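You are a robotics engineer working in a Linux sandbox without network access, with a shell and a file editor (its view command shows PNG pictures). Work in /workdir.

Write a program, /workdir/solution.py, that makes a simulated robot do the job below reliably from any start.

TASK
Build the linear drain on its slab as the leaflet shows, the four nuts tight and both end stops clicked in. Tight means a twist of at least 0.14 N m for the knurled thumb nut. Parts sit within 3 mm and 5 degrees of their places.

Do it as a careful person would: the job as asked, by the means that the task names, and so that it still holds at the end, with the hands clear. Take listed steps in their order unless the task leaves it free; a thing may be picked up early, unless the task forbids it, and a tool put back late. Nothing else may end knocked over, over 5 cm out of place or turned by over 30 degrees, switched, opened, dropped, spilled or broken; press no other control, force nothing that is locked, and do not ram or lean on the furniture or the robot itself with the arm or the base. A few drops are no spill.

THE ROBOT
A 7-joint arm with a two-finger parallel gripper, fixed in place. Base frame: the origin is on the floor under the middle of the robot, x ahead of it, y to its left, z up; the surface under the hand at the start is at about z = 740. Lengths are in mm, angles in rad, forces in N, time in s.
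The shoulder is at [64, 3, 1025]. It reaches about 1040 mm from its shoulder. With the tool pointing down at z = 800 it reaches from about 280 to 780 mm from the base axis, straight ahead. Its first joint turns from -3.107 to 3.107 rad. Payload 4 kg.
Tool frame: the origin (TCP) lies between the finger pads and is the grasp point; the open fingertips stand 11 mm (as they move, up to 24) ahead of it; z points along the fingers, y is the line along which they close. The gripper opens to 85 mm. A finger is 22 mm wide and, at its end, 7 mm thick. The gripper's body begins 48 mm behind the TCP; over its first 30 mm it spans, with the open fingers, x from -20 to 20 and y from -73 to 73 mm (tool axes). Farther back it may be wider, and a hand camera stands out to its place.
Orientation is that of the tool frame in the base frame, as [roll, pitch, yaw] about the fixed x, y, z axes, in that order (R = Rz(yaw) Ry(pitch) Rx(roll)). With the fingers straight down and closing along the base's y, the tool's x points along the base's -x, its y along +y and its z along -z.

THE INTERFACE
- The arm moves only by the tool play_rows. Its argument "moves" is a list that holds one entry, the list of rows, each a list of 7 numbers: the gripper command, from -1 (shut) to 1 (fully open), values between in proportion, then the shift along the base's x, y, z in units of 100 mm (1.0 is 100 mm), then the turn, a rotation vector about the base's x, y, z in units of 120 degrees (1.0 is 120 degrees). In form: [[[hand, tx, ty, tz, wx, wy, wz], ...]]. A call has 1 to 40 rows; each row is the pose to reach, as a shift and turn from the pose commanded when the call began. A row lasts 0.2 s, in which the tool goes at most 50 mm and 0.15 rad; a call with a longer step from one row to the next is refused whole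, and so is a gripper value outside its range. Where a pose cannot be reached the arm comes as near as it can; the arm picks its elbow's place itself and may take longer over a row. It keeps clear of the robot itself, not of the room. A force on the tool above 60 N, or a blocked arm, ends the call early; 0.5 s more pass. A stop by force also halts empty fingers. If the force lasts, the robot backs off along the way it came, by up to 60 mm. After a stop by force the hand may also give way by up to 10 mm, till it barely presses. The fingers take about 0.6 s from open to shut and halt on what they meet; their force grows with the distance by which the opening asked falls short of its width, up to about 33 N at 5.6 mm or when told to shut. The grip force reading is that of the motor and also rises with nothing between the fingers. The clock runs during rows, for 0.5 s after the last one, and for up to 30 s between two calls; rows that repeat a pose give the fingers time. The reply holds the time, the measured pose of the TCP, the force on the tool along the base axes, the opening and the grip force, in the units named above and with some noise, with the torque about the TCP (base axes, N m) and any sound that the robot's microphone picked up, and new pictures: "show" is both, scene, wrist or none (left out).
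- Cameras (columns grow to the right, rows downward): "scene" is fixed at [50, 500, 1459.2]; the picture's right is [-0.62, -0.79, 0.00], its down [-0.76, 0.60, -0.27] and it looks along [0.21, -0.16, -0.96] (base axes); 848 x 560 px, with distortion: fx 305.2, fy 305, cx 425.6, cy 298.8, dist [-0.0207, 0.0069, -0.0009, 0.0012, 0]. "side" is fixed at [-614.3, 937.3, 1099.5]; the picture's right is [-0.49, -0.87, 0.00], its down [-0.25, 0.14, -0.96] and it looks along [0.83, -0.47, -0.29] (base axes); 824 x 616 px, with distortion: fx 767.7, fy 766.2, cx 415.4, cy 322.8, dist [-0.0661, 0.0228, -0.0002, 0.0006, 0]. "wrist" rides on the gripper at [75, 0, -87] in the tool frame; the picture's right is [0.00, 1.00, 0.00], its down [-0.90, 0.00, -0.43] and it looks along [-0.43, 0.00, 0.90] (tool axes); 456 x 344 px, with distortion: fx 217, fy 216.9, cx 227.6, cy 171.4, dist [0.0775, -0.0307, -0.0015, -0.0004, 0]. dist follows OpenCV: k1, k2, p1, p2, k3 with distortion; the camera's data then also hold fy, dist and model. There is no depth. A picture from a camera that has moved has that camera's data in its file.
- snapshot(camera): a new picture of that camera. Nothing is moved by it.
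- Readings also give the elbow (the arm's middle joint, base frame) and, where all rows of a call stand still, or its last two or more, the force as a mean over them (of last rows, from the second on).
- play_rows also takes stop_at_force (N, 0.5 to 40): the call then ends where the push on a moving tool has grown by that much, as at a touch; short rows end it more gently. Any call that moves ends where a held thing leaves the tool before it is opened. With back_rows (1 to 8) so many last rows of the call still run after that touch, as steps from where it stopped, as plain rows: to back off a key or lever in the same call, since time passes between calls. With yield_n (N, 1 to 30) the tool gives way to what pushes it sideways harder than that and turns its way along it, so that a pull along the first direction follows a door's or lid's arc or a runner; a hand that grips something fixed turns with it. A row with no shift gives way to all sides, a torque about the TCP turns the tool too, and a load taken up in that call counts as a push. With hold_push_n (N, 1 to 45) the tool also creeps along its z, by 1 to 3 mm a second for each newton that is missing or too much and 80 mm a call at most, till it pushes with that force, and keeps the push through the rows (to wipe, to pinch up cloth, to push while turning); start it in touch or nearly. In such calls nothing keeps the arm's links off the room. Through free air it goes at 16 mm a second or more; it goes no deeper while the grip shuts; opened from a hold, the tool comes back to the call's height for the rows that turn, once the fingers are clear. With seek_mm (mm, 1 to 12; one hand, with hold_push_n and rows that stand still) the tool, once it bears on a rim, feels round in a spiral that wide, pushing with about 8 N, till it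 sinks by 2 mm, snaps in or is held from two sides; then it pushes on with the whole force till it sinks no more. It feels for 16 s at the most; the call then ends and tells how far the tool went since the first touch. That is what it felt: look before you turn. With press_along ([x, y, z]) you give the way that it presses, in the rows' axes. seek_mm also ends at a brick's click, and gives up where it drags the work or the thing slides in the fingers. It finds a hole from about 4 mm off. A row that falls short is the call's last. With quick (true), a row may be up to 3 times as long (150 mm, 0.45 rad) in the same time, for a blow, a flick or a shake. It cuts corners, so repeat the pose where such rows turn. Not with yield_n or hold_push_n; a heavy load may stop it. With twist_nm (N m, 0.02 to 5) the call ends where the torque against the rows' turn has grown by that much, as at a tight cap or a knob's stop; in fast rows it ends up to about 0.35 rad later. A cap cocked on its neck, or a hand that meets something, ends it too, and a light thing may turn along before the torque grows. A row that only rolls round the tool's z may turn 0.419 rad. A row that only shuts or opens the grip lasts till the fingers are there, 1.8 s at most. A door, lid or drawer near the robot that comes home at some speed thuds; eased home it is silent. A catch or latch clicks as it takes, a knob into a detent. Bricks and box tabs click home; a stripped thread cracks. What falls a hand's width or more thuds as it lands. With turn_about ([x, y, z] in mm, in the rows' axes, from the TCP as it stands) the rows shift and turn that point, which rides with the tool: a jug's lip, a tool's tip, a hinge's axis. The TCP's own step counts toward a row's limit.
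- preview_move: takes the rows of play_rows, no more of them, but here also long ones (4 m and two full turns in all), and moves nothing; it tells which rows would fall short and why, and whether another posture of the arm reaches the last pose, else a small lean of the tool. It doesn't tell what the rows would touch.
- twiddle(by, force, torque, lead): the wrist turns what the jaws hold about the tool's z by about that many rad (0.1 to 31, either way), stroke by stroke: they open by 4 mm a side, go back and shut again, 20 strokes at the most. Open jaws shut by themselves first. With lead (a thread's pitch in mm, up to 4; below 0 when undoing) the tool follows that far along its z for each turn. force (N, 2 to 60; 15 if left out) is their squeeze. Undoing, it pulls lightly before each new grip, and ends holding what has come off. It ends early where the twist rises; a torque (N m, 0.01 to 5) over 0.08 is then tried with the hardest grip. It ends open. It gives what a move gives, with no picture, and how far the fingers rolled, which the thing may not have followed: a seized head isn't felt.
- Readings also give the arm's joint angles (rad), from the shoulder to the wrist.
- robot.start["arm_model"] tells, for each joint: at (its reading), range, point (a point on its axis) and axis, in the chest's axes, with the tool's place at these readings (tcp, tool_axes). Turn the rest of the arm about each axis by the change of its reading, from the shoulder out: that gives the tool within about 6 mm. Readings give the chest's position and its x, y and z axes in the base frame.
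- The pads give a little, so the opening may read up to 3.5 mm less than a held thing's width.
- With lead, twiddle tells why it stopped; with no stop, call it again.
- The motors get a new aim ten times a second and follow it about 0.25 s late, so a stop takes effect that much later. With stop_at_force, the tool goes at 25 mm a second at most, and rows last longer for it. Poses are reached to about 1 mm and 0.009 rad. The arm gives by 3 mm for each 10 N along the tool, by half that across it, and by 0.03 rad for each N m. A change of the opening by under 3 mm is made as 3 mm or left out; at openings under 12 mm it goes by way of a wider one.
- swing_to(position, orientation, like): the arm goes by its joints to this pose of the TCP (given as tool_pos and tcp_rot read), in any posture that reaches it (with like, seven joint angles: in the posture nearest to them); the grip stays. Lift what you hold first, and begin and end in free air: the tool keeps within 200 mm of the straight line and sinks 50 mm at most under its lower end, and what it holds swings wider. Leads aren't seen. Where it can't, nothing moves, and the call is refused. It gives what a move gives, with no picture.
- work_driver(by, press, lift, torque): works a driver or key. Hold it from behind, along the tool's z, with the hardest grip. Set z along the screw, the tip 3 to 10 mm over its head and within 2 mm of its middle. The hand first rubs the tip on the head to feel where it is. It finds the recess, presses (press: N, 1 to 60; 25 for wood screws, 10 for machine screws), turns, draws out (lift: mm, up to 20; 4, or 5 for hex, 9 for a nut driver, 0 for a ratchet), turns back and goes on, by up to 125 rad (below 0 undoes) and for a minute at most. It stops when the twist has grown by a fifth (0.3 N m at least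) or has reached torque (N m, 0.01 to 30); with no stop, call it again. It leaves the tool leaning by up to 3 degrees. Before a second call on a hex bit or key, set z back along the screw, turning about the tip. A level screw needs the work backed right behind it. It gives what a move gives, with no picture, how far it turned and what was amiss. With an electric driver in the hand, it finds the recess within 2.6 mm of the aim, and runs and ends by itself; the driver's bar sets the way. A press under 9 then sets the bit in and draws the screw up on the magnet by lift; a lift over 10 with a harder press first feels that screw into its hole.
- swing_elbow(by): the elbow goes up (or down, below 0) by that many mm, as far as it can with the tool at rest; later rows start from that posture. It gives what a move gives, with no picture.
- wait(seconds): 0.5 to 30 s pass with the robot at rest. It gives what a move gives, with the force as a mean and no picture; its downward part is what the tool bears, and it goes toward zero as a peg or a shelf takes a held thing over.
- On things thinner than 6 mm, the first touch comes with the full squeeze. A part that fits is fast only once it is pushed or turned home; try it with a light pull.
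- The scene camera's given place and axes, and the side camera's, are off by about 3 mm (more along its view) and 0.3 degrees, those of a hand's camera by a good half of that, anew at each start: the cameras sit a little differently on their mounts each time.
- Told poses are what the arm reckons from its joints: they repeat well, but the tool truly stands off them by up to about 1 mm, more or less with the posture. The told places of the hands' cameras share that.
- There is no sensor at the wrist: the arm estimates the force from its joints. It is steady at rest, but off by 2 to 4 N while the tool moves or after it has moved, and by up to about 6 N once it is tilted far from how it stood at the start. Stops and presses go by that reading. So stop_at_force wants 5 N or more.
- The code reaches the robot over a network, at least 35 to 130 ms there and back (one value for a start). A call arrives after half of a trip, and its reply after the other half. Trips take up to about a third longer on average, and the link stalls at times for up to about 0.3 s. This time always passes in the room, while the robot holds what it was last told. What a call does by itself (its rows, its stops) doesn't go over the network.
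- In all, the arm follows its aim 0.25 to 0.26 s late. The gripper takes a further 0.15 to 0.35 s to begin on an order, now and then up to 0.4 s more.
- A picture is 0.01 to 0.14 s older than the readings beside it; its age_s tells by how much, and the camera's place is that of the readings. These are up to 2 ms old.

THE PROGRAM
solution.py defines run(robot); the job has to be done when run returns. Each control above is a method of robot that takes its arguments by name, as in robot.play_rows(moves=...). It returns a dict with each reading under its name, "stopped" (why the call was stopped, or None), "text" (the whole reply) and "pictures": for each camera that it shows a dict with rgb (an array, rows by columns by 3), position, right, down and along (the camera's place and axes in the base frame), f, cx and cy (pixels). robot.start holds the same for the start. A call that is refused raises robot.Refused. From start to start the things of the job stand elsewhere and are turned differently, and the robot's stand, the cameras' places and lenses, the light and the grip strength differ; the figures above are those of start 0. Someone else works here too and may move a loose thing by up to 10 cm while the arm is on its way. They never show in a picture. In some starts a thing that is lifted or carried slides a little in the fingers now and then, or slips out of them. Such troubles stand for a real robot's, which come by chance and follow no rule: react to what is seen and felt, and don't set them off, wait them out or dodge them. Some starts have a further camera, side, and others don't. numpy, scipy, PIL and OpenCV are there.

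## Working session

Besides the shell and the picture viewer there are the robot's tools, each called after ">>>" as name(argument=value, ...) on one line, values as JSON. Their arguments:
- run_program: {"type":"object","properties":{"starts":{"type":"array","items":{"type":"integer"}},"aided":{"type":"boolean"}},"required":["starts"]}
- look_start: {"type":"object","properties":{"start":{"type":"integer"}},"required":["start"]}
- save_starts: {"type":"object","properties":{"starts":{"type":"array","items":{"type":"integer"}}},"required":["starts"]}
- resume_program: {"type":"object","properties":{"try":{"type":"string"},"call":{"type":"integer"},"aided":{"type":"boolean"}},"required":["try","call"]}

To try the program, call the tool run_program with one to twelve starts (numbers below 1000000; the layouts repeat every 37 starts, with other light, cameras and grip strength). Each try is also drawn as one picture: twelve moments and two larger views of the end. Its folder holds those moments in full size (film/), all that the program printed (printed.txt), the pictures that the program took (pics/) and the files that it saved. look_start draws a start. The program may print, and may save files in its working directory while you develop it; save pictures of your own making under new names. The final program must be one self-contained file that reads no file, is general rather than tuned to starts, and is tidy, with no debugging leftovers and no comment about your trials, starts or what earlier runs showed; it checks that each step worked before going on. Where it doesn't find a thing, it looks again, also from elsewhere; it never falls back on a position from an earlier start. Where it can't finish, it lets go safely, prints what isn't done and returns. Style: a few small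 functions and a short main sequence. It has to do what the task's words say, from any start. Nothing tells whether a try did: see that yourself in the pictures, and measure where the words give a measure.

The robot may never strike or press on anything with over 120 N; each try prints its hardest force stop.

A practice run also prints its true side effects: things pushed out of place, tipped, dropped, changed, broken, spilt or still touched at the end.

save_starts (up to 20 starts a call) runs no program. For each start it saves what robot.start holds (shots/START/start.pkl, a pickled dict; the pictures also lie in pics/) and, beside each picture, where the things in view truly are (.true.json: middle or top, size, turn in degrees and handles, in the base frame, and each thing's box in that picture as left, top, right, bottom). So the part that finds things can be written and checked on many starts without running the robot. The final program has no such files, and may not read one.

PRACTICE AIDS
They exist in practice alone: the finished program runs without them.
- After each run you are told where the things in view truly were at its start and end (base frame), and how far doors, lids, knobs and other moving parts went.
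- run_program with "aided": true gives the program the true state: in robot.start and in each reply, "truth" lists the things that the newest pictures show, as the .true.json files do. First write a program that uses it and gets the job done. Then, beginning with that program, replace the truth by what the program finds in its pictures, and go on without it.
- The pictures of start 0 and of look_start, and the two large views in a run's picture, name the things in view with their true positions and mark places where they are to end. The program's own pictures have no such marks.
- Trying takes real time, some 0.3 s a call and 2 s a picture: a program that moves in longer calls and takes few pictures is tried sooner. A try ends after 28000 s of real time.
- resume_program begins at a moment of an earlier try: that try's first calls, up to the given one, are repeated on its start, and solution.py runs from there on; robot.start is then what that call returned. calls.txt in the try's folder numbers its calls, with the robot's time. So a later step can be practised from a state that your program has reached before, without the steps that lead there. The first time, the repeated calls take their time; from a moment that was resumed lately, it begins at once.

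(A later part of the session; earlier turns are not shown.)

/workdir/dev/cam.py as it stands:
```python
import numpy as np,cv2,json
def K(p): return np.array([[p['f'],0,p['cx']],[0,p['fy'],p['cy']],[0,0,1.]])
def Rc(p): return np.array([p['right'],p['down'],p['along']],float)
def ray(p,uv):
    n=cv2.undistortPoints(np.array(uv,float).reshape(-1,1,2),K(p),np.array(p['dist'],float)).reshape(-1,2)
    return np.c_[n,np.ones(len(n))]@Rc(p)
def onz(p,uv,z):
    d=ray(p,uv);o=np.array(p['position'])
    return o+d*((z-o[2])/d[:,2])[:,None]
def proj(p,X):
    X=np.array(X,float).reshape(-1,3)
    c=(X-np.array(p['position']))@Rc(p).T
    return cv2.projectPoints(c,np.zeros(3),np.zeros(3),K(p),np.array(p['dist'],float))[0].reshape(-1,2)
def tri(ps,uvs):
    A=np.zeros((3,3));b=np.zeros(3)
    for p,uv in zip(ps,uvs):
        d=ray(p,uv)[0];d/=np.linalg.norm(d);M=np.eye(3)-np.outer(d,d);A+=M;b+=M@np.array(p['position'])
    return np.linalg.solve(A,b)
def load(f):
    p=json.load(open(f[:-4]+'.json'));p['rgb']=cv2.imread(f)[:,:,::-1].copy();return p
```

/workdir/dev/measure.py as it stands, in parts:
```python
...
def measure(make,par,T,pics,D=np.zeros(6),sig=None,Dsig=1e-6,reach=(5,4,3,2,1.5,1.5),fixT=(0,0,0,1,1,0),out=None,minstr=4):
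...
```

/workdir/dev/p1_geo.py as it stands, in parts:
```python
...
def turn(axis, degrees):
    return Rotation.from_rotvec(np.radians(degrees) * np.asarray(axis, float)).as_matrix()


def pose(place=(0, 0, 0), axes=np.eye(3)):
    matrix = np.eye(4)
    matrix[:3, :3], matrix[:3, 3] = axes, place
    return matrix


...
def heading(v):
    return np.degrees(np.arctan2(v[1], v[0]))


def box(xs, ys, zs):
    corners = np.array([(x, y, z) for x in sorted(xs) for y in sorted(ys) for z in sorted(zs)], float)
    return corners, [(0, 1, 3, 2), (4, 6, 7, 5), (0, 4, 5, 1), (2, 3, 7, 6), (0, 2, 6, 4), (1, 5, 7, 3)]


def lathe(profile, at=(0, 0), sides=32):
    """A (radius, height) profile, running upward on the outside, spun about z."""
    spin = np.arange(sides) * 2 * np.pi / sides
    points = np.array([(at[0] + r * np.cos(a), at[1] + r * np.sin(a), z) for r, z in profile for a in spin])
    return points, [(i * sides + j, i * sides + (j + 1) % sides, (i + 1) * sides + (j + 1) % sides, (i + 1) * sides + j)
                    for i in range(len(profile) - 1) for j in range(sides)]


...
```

View /workdir/dev/m1.png

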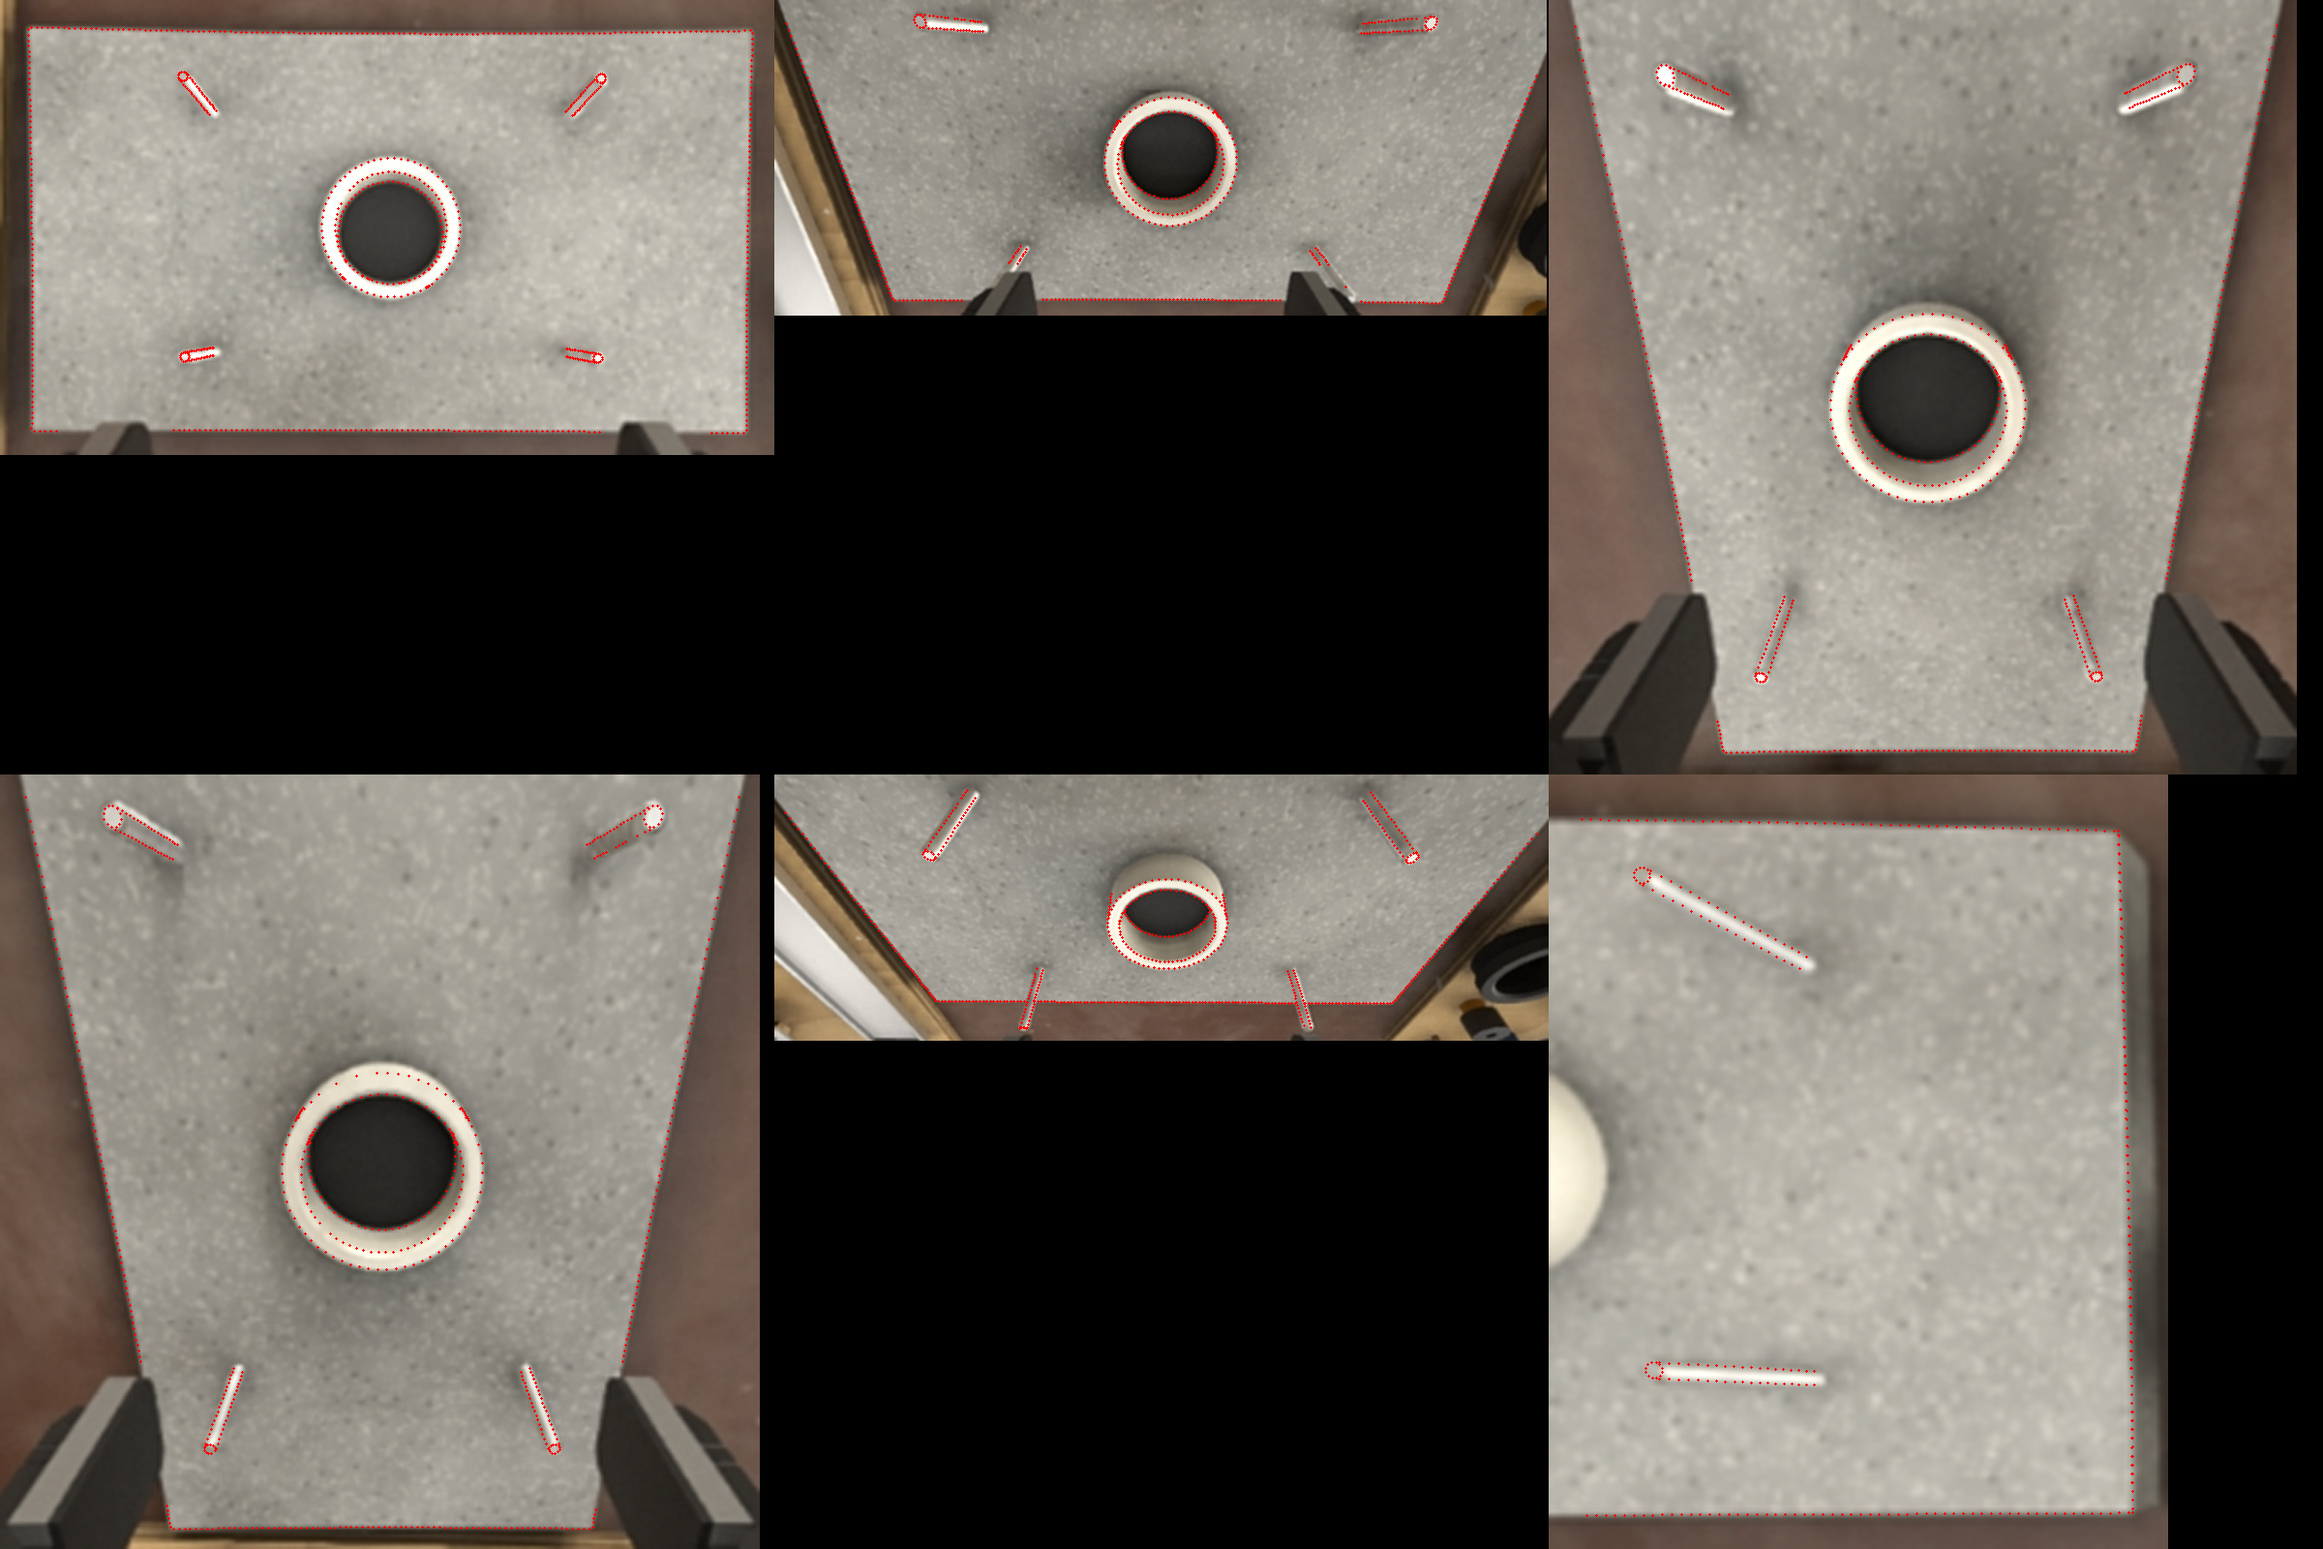

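```bash
cd /workdir
python3 - <<'E'
import sys; sys.path.insert(0,'dev')
from measure import *
np.set_printoptions(precision=2,suppress=True)
pics=[load(f) for f in sorted(glob.glob('runs/006_start0/pics/*wrist.png'))]
D=np.array([-0.074,0.175,-4.195,-0.002,0.001,0.002])
def go(n,make,par,T,v,**k):
    par,T,_,e=measure(make,par,T,v,D,**k);print(n,{a:float(b) for a,b in par.items()},T[:3,3],round(heading(T[:3,0]),2),round(e,2));return par,T
def chan(L,wo,wi,H,t,lx,lw,ly,lt,hy,hr,ro,r1,r2,g1,g2,gw,gd,gh):
    P=[box((-L,L),(-wi,wi),(0,t)),lathe([(ro+1,t+.01),(ro,t+.01),(ro,-15)])]
    for b in(-1,1):
        P+=[box((-L,L),(b*wi,b*wo),(0,H))]
        for a in (-1,1):
            P+=[box((a*(lx-lw),a*(lx+lw)),(b*wo,b*ly),(0,lt)),lathe([(hr+1,lt+.01),(hr,lt+.01),(hr,0)],(a*lx,b*hy),12)]
            P+=[box((a*(g-gw),a*(g+gw)),(b*wi,b*gd),(t,gh)) for g in (g1,g2)]
    return P
go('chan',chan,dict(L=140,wo=29,wi=26,H=28,t=3,lx=85,lw=12,ly=68,lt=3,hy=56.5,hr=4,ro=17,r1=60,r2=82,g1=123.3,g2=137.7,gw=1.2,gd=23,gh=30),pose((-81,747,771),turn(Z,43)),pics[6:12],reach=(4,3,2,1.5,1.5),out='dev/m1.png')
def carr(L,W,H,wt,t): return [box((-L+wt,L-wt),(-W+wt,W-wt),(0,t))]+[box((-L,L),(b*W,b*(W-wt)),(0,H)) for b in(-1,1)]+[box((b*L,b*(L-wt)),(-W+wt,W-wt),(0,H)) for b in(-1,1)]
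go('carrier',carr,dict(L=125,W=23,H=9,wt=2,t=2),pose((2,659,752),turn(Z,43)),[pics[1]]+pics[6:12],reach=(3,2,1.5,1.5),fixT=(0,0,1,1,1,0))
v=pics[14:]
def seal(rb,hb,rf,H,ri,rc): return [lathe([(ri,0),(rb,0),(rb,hb),(rf,hb),(rf,H),(rc,H),(ri,H-2),(ri,0)])]
go('seal',seal,dict(rb=24.5,hb=16,rf=27.5,H=22,ri=20,rc=21.5),pose((312,330,752)),v,fixT=(0,0,1,1,1,1),out='dev/m2.png',reach=(3,2,1.5,1.5))
def trap(rb,hb,rf,H,ri,rc,fl): return [lathe([(0,0),(rb,0),(rb,hb),(rf,hb),(rf,H),(rc,H),(ri,H-2),(ri,fl),(0,fl)])]
go('trap',trap,dict(rb=16.4,hb=17,rf=21.5,H=27,ri=13.8,rc=15.5,fl=3),pose((382,269,752)),v,fixT=(0,0,1,1,1,1),reach=(3,2,1.5,1.5))
def sieve(rb,hb,rf,ht,rk,H): return [lathe([(0,0),(rb,0),(rb,hb),(rf,hb),(rf,ht),(rk,ht),(rk,H),(0,H)])]
go('sieve',sieve,dict(rb=13.4,hb=15.6,rf=19,ht=18,rk=6,H=30),pose((435,216,752)),v,fixT=(0,0,1,1,1,1),reach=(3,2,1.5,1.5))
def sleeve(r,H,rc,ri): return [lathe([(ri,0),(r,0),(r,H),(rc,H),(ri,H-1.5),(ri,0)])]
go('sleeve',sleeve,dict(r=8.5,H=32,rc=4.8,ri=3.4),pose((282,209,752)),v,fixT=(0,0,1,1,1,1),reach=(3,2,1.5,1.5))
bx=lambda L,W,H:[box((-L,L),(-W,W),(0,H))]
go('stop',bx,dict(L=25.5,W=5,H=32),pose((412,337,752),turn(Z,45)),v,fixT=(0,0,1,1,1,0),reach=(3,2,1.5,1.5))
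go('strip',bx,dict(L=39.5,W=19.5,H=12),pose((488,375,752),turn(Z,45)),v,fixT=(0,0,1,1,1,0),reach=(3,2,1.5,1.5))
go('board',bx,dict(L=160,W=112,H=12),pose((385,272,740),turn(Z,45)),v,fixT=(0,0,1,1,1,0),reach=(14,10,7,5,3,2,1.5),sig=dict(L=20,W=20))
go('board2',bx,dict(L=152,W=108,H=12),pose((-50,717,740),turn(Z,43)),[pics[1]]+pics[6:13],fixT=(0,0,1,1,1,0),reach=(14,10,7,5,3,2,1.5),sig=dict(L=20,W=20))
a=cv2.imread('dev/m1.png');b=cv2.imread('dev/m2.png');cv2.imwrite('dev/m1.png',cv2.resize(np.vstack([a[:a.shape[0]//2,:2000],b[:b.shape[0]//2,:2000] if b.shape[1]>=2000 else cv2.copyMakeBorder(b[:b.shape[0]//2],0,0,0,2000-b.shape[1],0)]),None,fx=.8,fy=.8,interpolation=cv2.INTER_AREA))
E
```

```text
chan {'L': 142.44, 'wo': 27.35, 'wi': 27.33, 'H': 24.77, 't': -5.12, 'lx': 84.77, 'lw': 11.81, 'ly': 68.94, 'lt': 0.34, 'hy': 55.49, 'hr': 4.0, 'ro': 17.44, 'r1': 60.0, 'r2': 82.0, 'g1': 125.06, 'g2': 139.54, 'gw': -0.05, 'gd': 23.73, 'gh': 23.69} [-79.76 747.34 778.79] 43.02 0.2
carrier {'L': 123.7, 'W': 21.36, 'H': 8.52, 'wt': 0.1, 't': 3.93} [  1.79 658.75 752.  ] 42.96 0.23
seal {'rb': 24.24, 'hb': 14.0, 'rf': 28.09, 'H': 22.28, 'ri': 20.44, 'rc': 21.47} [312.56 329.4  752.  ] -0.0 0.19
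trap {'rb': 16.14, 'hb': 18.05, 'rf': 22.13, 'H': 27.2, 'ri': 14.43, 'rc': 14.49, 'fl': 3.64} [382.36 267.81 752.  ] -0.0 0.21
sieve {'rb': 12.87, 'hb': 18.18, 'rf': 19.03, 'ht': 18.21, 'rk': 5.88, 'H': 30.16} [435.22 214.65 752.  ] -0.0 0.18
sleeve {'r': 8.89, 'H': 32.21, 'rc': 4.74, 'ri': 3.19} [282.65 207.82 752.  ] 0.0 0.2
stop {'L': 25.48, 'W': 4.83, 'H': 33.01} [412.19 337.05 752.  ] 44.7 0.13
strip {'L': 39.4, 'W': 19.3, 'H': 11.38} [488.56 373.75 752.  ] 45.0 0.19
board {'L': 165.08, 'W': 114.93, 'H': 11.56} [378.79 263.84 740.  ] 44.97 0.19
board2 {'L': 153.87, 'W': 107.96, 'H': 19.07} [-59.54 716.37 740.  ] 42.85 0.23
```

View /workdir/dev/m1.png

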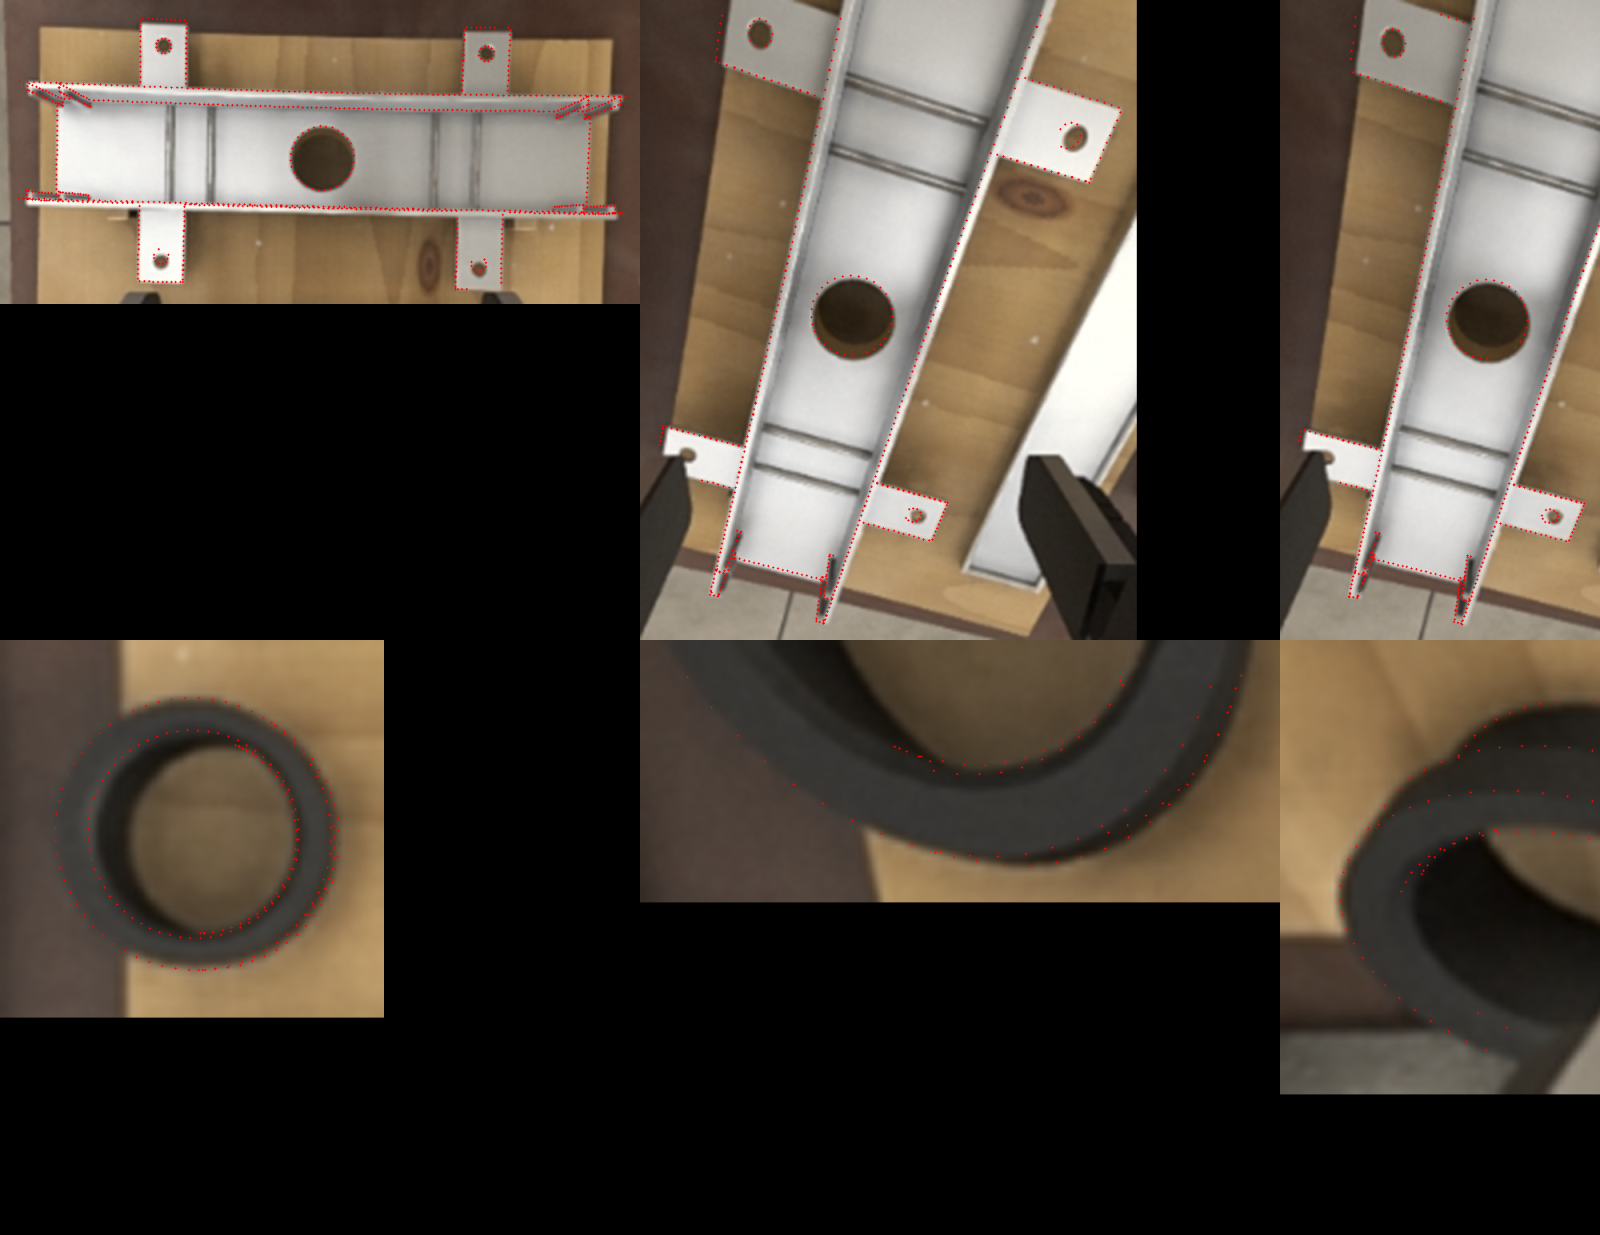

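```bash
cd /workdir; ls; ls dev runs; cat dev/p1_geo.py
```

```text
dev
pics
runs
shots
solution.py
start0
dev:
__pycache__
cam.py
kin.py
leaf.py
m1.png
m2.png
m3.png
measure.py
mont.py
ortho.py
p1_geo.py
x.py

runs:
002_start1
004_start0
005_start0
006_start0
007_start0
008_start3
009_start38
009_start39
009_start40
009_start41
009_start42
009_start43
009_start44
009_start45
009_start46
009_start47
009_start48
009_start49
import cv2
import numpy as np
from scipy import ndimage
from scipy.spatial.transform import Rotation

X, Y, Z = np.eye(3)


# ---------------------------------------------------------------- geometry

def unit(v):
    return v / (np.linalg.norm(v, axis=-1, keepdims=True) + 1e-12)


def turn(axis, degrees):
    return Rotation.from_rotvec(np.radians(degrees) * np.asarray(axis, float)).as_matrix()


def pose(place=(0, 0, 0), axes=np.eye(3)):
    matrix = np.eye(4)
    matrix[:3, :3], matrix[:3, 3] = axes, place
    return matrix


def inverse(matrix):
    return pose(-matrix[:3, :3].T @ matrix[:3, 3], matrix[:3, :3].T)


def apply(matrix, points):
    return np.asarray(points, float) @ matrix[:3, :3].T + matrix[:3, 3]


def shifted(matrix, shift):
    return pose(matrix[:3, 3] + shift, matrix[:3, :3])


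def nudged(matrix, step):
    """The pose shifted by step[:3] and turned by the rotation vector step[3:], in base axes."""
    return pose(matrix[:3, 3] + step[:3], Rotation.from_rotvec(step[3:]).as_matrix() @ matrix[:3, :3])


def difference(goal, now):
    """The step that nudges one pose to another."""
    return np.r_[goal[:3, 3] - now[:3, 3], Rotation.from_matrix(goal[:3, :3] @ now[:3, :3].T).as_rotvec()]


def angle(a, b):
    return np.degrees(np.arccos(np.clip(unit(a) @ unit(b), -1, 1)))


def heading(v):
    return np.degrees(np.arctan2(v[1], v[0]))


def box(xs, ys, zs):
    corners = np.array([(x, y, z) for x in sorted(xs) for y in sorted(ys) for z in sorted(zs)], float)
    return corners, [(0, 1, 3, 2), (4, 6, 7, 5), (0, 4, 5, 1), (2, 3, 7, 6), (0, 2, 6, 4), (1, 5, 7, 3)]


def lathe(profile, at=(0, 0), sides=32):
    """A (radius, height) profile, running upward on the outside, spun about z."""
    spin = np.arange(sides) * 2 * np.pi / sides
    points = np.array([(at[0] + r * np.cos(a), at[1] + r * np.sin(a), z) for r, z in profile for a in spin])
    return points, [(i * sides + j, i * sides + (j + 1) % sides, (i + 1) * sides + (j + 1) % sides, (i + 1) * sides + j)
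                    for i in range(len(profile) - 1) for j in range(sides)]


class Shape:
    """A solid made of four-sided faces, with sample points along its edges and over its skin."""

    def __init__(self, pieces, spacing=2.0):
        self.pieces = pieces
        samples, quads = [], []
        for points, faces in pieces:
            quads.append(points[np.array(faces)])
            normals = unit(np.cross(quads[-1][:, 2] - quads[-1][:, 0], quads[-1][:, 3] - quads[-1][:, 1]))
            sides = {}
            for face, normal in zip(faces, normals):
                for a, b in zip(face, face[1:] + face[:1]):
                    sides.setdefault((min(a, b), max(a, b)), []).append(normal)
            for (a, b), pair in sides.items():
                along = points[b] - points[a]
                if len(pair) == 2 and pair[0] @ pair[1] < 0.9999 and along @ along > 1e-6:
                    count = max(1, round(np.linalg.norm(along) / spacing))
                    samples += [(points[a] + along * (k + 0.5) / count, along / count, *pair) for k in range(count)]
        self.points, tangents, self.left, self.right = np.array(samples).transpose(1, 0, 2)
        self.tangents, self.lengths = unit(tangents), np.linalg.norm(tangents, axis=1)
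        self.sharp = np.sum(self.left * self.right, 1) < 0.8
        self.outward = unit(self.left + self.right)
        self.quads = np.concatenate(quads)
        self.corners = np.unique(self.quads.reshape(-1, 3).round(3), axis=0)
        self.radius = np.linalg.norm(self.corners, axis=1).max()

    def depth(self, eye, points):
        """Where the sight lines from eye to the points first meet the solid (1 is at the point)."""
        quads = self.quads - eye
        normals = np.cross(quads[:, 2] - quads[:, 0], quads[:, 3] - quads[:, 1])
        offsets = np.sum(normals * quads[:, 0], 1)
        quads, normals, offsets = quads[offsets < 0], normals[offsets < 0], offsets[offsets < 0]
        rays = points - eye
        walls = np.cross(quads, np.roll(quads, -1, 1))
        hit = rays @ walls[:, 0].T <= 1e-6
        for k in (1, 2, 3):
            hit &= rays @ walls[:, k].T <= 1e-6
        ray, face = np.nonzero(hit)
        first = np.full(len(rays), np.inf)
        np.minimum.at(first, ray, offsets[face] / np.minimum(np.sum(rays[ray] * normals[face], 1), -1e-9))
        return first

    def edges(self, eye):
        """Indices of the edge samples seen from eye, and which of them lie on the outline."""
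        sight = eye - self.points
        left, right = np.sum(self.left * sight, 1) > 0, np.sum(self.right * sight, 1) > 0
        index = np.flatnonzero((left != right) | (left & self.sharp))
        first = self.depth(eye, self.points[index] + 0.2 * self.outward[index])
        return index[first > 0.997], np.isinf(first[first > 0.997])
```

```bash
cd /workdir; cat dev/x.py dev/cam.py dev/kin.py; cat solution.py
```

```text
import numpy as np, sys
from scipy.spatial.transform import Rotation as Rot
from kin import Kin
np.set_printoptions(precision=2,suppress=True,linewidth=200)
def frame(z, xh):
    z = np.array(z, float); z /= np.linalg.norm(z); xh=np.array(xh,float); x = xh - z * (z @ xh); x /= np.linalg.norm(x)
    return np.c_[x, np.cross(z, x), z]
def down(deg): return frame([0,0,-1],[np.cos(np.radians(deg)),np.sin(np.radians(deg)),0])
class Arm:
    def __init__(s, robot, model=None):
        s.r = robot; s.take(robot.start); s.g = 1.0
        s.k = Kin(model or robot.start)
    def take(s, r, tag=''):
        s.last = r; s.p = np.array(r['tool_pos'], float); s.R = Rot.from_euler('xyz', r['tcp_rot']).as_matrix()
        t=[l for l in r['text'].split('\n') if not l.startswith(('chest','elbow','joints allow'))]
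        print(tag, ' | '.join(t), r['stopped'] or '',file=open('log.txt','a'))
        return r
    def go(s, p, R=None, g=None, step=40, hold=0, **kw):
        R = s.R if R is None else R; g = s.g if g is None else g
        d = np.array(p, float) - s.p; w = Rot.from_matrix(R @ s.R.T).as_rotvec()
        n = int(max(1, np.ceil(np.linalg.norm(d) / step), np.ceil(np.linalg.norm(w) / 0.14)))
        rows = [[g, *(d * k / n / 100), *(w * k / n / np.radians(120))] for k in list(range(1, n + 1))+[n]*hold]
        s.g = g
        return s.take(s.r.play_rows(moves=[[list(map(float, r)) for r in rows]], **kw), f'go {np.array(p,float)}')
    def swing(s, p, R):
        p=np.array(p,float)
        az = np.arctan2(p[1], p[0]-60); yaw=np.arctan2(R[1,0]+R[1,2]*.5,R[0,0]+R[0,2]*.5)
        q,e = s.k.ik(p, R, [az,.5,0,1.5,0,1.1,(az-yaw+np.pi)%(2*np.pi)-np.pi])
        return s.take(s.r.swing_to(position=list(map(float,p)), orientation=list(map(float,Rot.from_matrix(R).as_euler('xyz'))), like=list(map(float,q))),'swing')
def tip(w): return 11+57.15*(np.sqrt(1-(w/114.3-.087)**2)-.755)
def G(w): return float(np.clip(w/42.5-1,-1,1))
import numpy as np,cv2,json
def K(p): return np.array([[p['f'],0,p['cx']],[0,p['fy'],p['cy']],[0,0,1.]])
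def Rc(p): return np.array([p['right'],p['down'],p['along']],float)
def ray(p,uv):
    n=cv2.undistortPoints(np.array(uv,float).reshape(-1,1,2),K(p),np.array(p['dist'],float)).reshape(-1,2)
    return np.c_[n,np.ones(len(n))]@Rc(p)
def onz(p,uv,z):
    d=ray(p,uv);o=np.array(p['position'])
    return o+d*((z-o[2])/d[:,2])[:,None]
def proj(p,X):
    X=np.array(X,float).reshape(-1,3)
    c=(X-np.array(p['position']))@Rc(p).T
    return cv2.projectPoints(c,np.zeros(3),np.zeros(3),K(p),np.array(p['dist'],float))[0].reshape(-1,2)
def tri(ps,uvs):
    A=np.zeros((3,3));b=np.zeros(3)
    for p,uv in zip(ps,uvs):
        d=ray(p,uv)[0];d/=np.linalg.norm(d);M=np.eye(3)-np.outer(d,d);A+=M;b+=M@np.array(p['position'])
    return np.linalg.solve(A,b)
def load(f):
    p=json.load(open(f[:-4]+'.json'));p['rgb']=cv2.imread(f)[:,:,::-1].copy();return p
import numpy as np
from scipy.spatial.transform import Rotation as Rot
class Kin:
    def __init__(s,start):
        m=start['arm_model'];A=np.array(start['chest axes']).T;c=np.array(start['chest position'])
        s.at=np.array(m['at']);s.lim=np.array(m['range'])
        s.pt=np.array(m['point'])@A.T+c;s.ax=np.array(m['axis'])@A.T;s.ax/=np.linalg.norm(s.ax,axis=1)[:,None]
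        s.tcp=A@np.array(m['tcp'])+c;s.R=A@np.array(m['tool_axes']).T
    def fk(s,q):
        R=np.eye(3);t=np.zeros(3);P=[];Z=[]
        for p,a,d in zip(s.pt,s.ax,np.array(q)-s.at):
            P.append(R@p+t);Z.append(R@a)
            Q=Rot.from_rotvec(a*d).as_matrix();t=t+R@(p-Q@p);R=R@Q
        return R@s.tcp+t,R@s.R,np.array(P),np.array(Z)
    def ik(s,p,R,q0,pull=0.0):
        q=np.array(q0,float)
        for i in range(80):
            t,M,P,Z=s.fk(q)
            e=np.r_[(p-t)/300,Rot.from_matrix(R@M.T).as_rotvec()]
            if np.abs(e).max()<2e-4: break
            J=np.r_[np.cross(Z,t-P).T/300,Z.T]
            dq=J.T@np.linalg.solve(J@J.T+1e-3*np.eye(6),e)
            q=np.clip(q+dq*min(1,.4/np.abs(dq).max()),s.lim[:,0],s.lim[:,1])
        return q,np.abs(e).max()
import sys,json,glob; sys.path.insert(0,'/workdir/dev')
from x import *
def run(robot):
    a = Arm(robot)
    T=robot.start['truth']; json.dump(T,open('truth.json','w'))
    if isinstance(T,dict): T=T['things']
    est=[np.array(t['centre'][:2])+o for n,o in (('odour trap',(-199,257)),('hair sieve',(-252,310)),('outlet seal',(-146,204)),('drain channel',(264,-221))) for t in T if t['name']==n]
    S=np.r_[np.median(est,0),760]
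    u=np.array([.7071,-.7071,0]);v=np.array([.7071,.7071,0])
    def pose(t, dist, tilt=25, yaw=None):
        if yaw is None: yaw=np.degrees(np.arctan2(t[1],t[0]-60))
        R = down(yaw) @ Rot.from_euler('y', tilt, degrees=True).as_matrix()
        al = R @ np.array([-.431, 0, .902]); dn = R @ np.array([-.902, 0, -.431])
        c = np.array(t) - al * dist + dn * dist * 0.25
        return c - R @ [75, 0, -87], R
    def look(*x,**k): a.go(*pose(*x,**k),show='wrist')
    p,R=pose([330,500,760],440); a.swing(p,R); robot.snapshot(camera='wrist')
    look(S,230,25)
    look(S-300*u-20*v,300,25)
    look(S+320*u+110*v,290,25,45)
    look(S+320*u-60*v,290,25,45)
    look(S+230*u+20*v,230,25,45)
    look(S+410*u+20*v,230,25,45)
    look(S+320*u-90*v,200,0,45)
```

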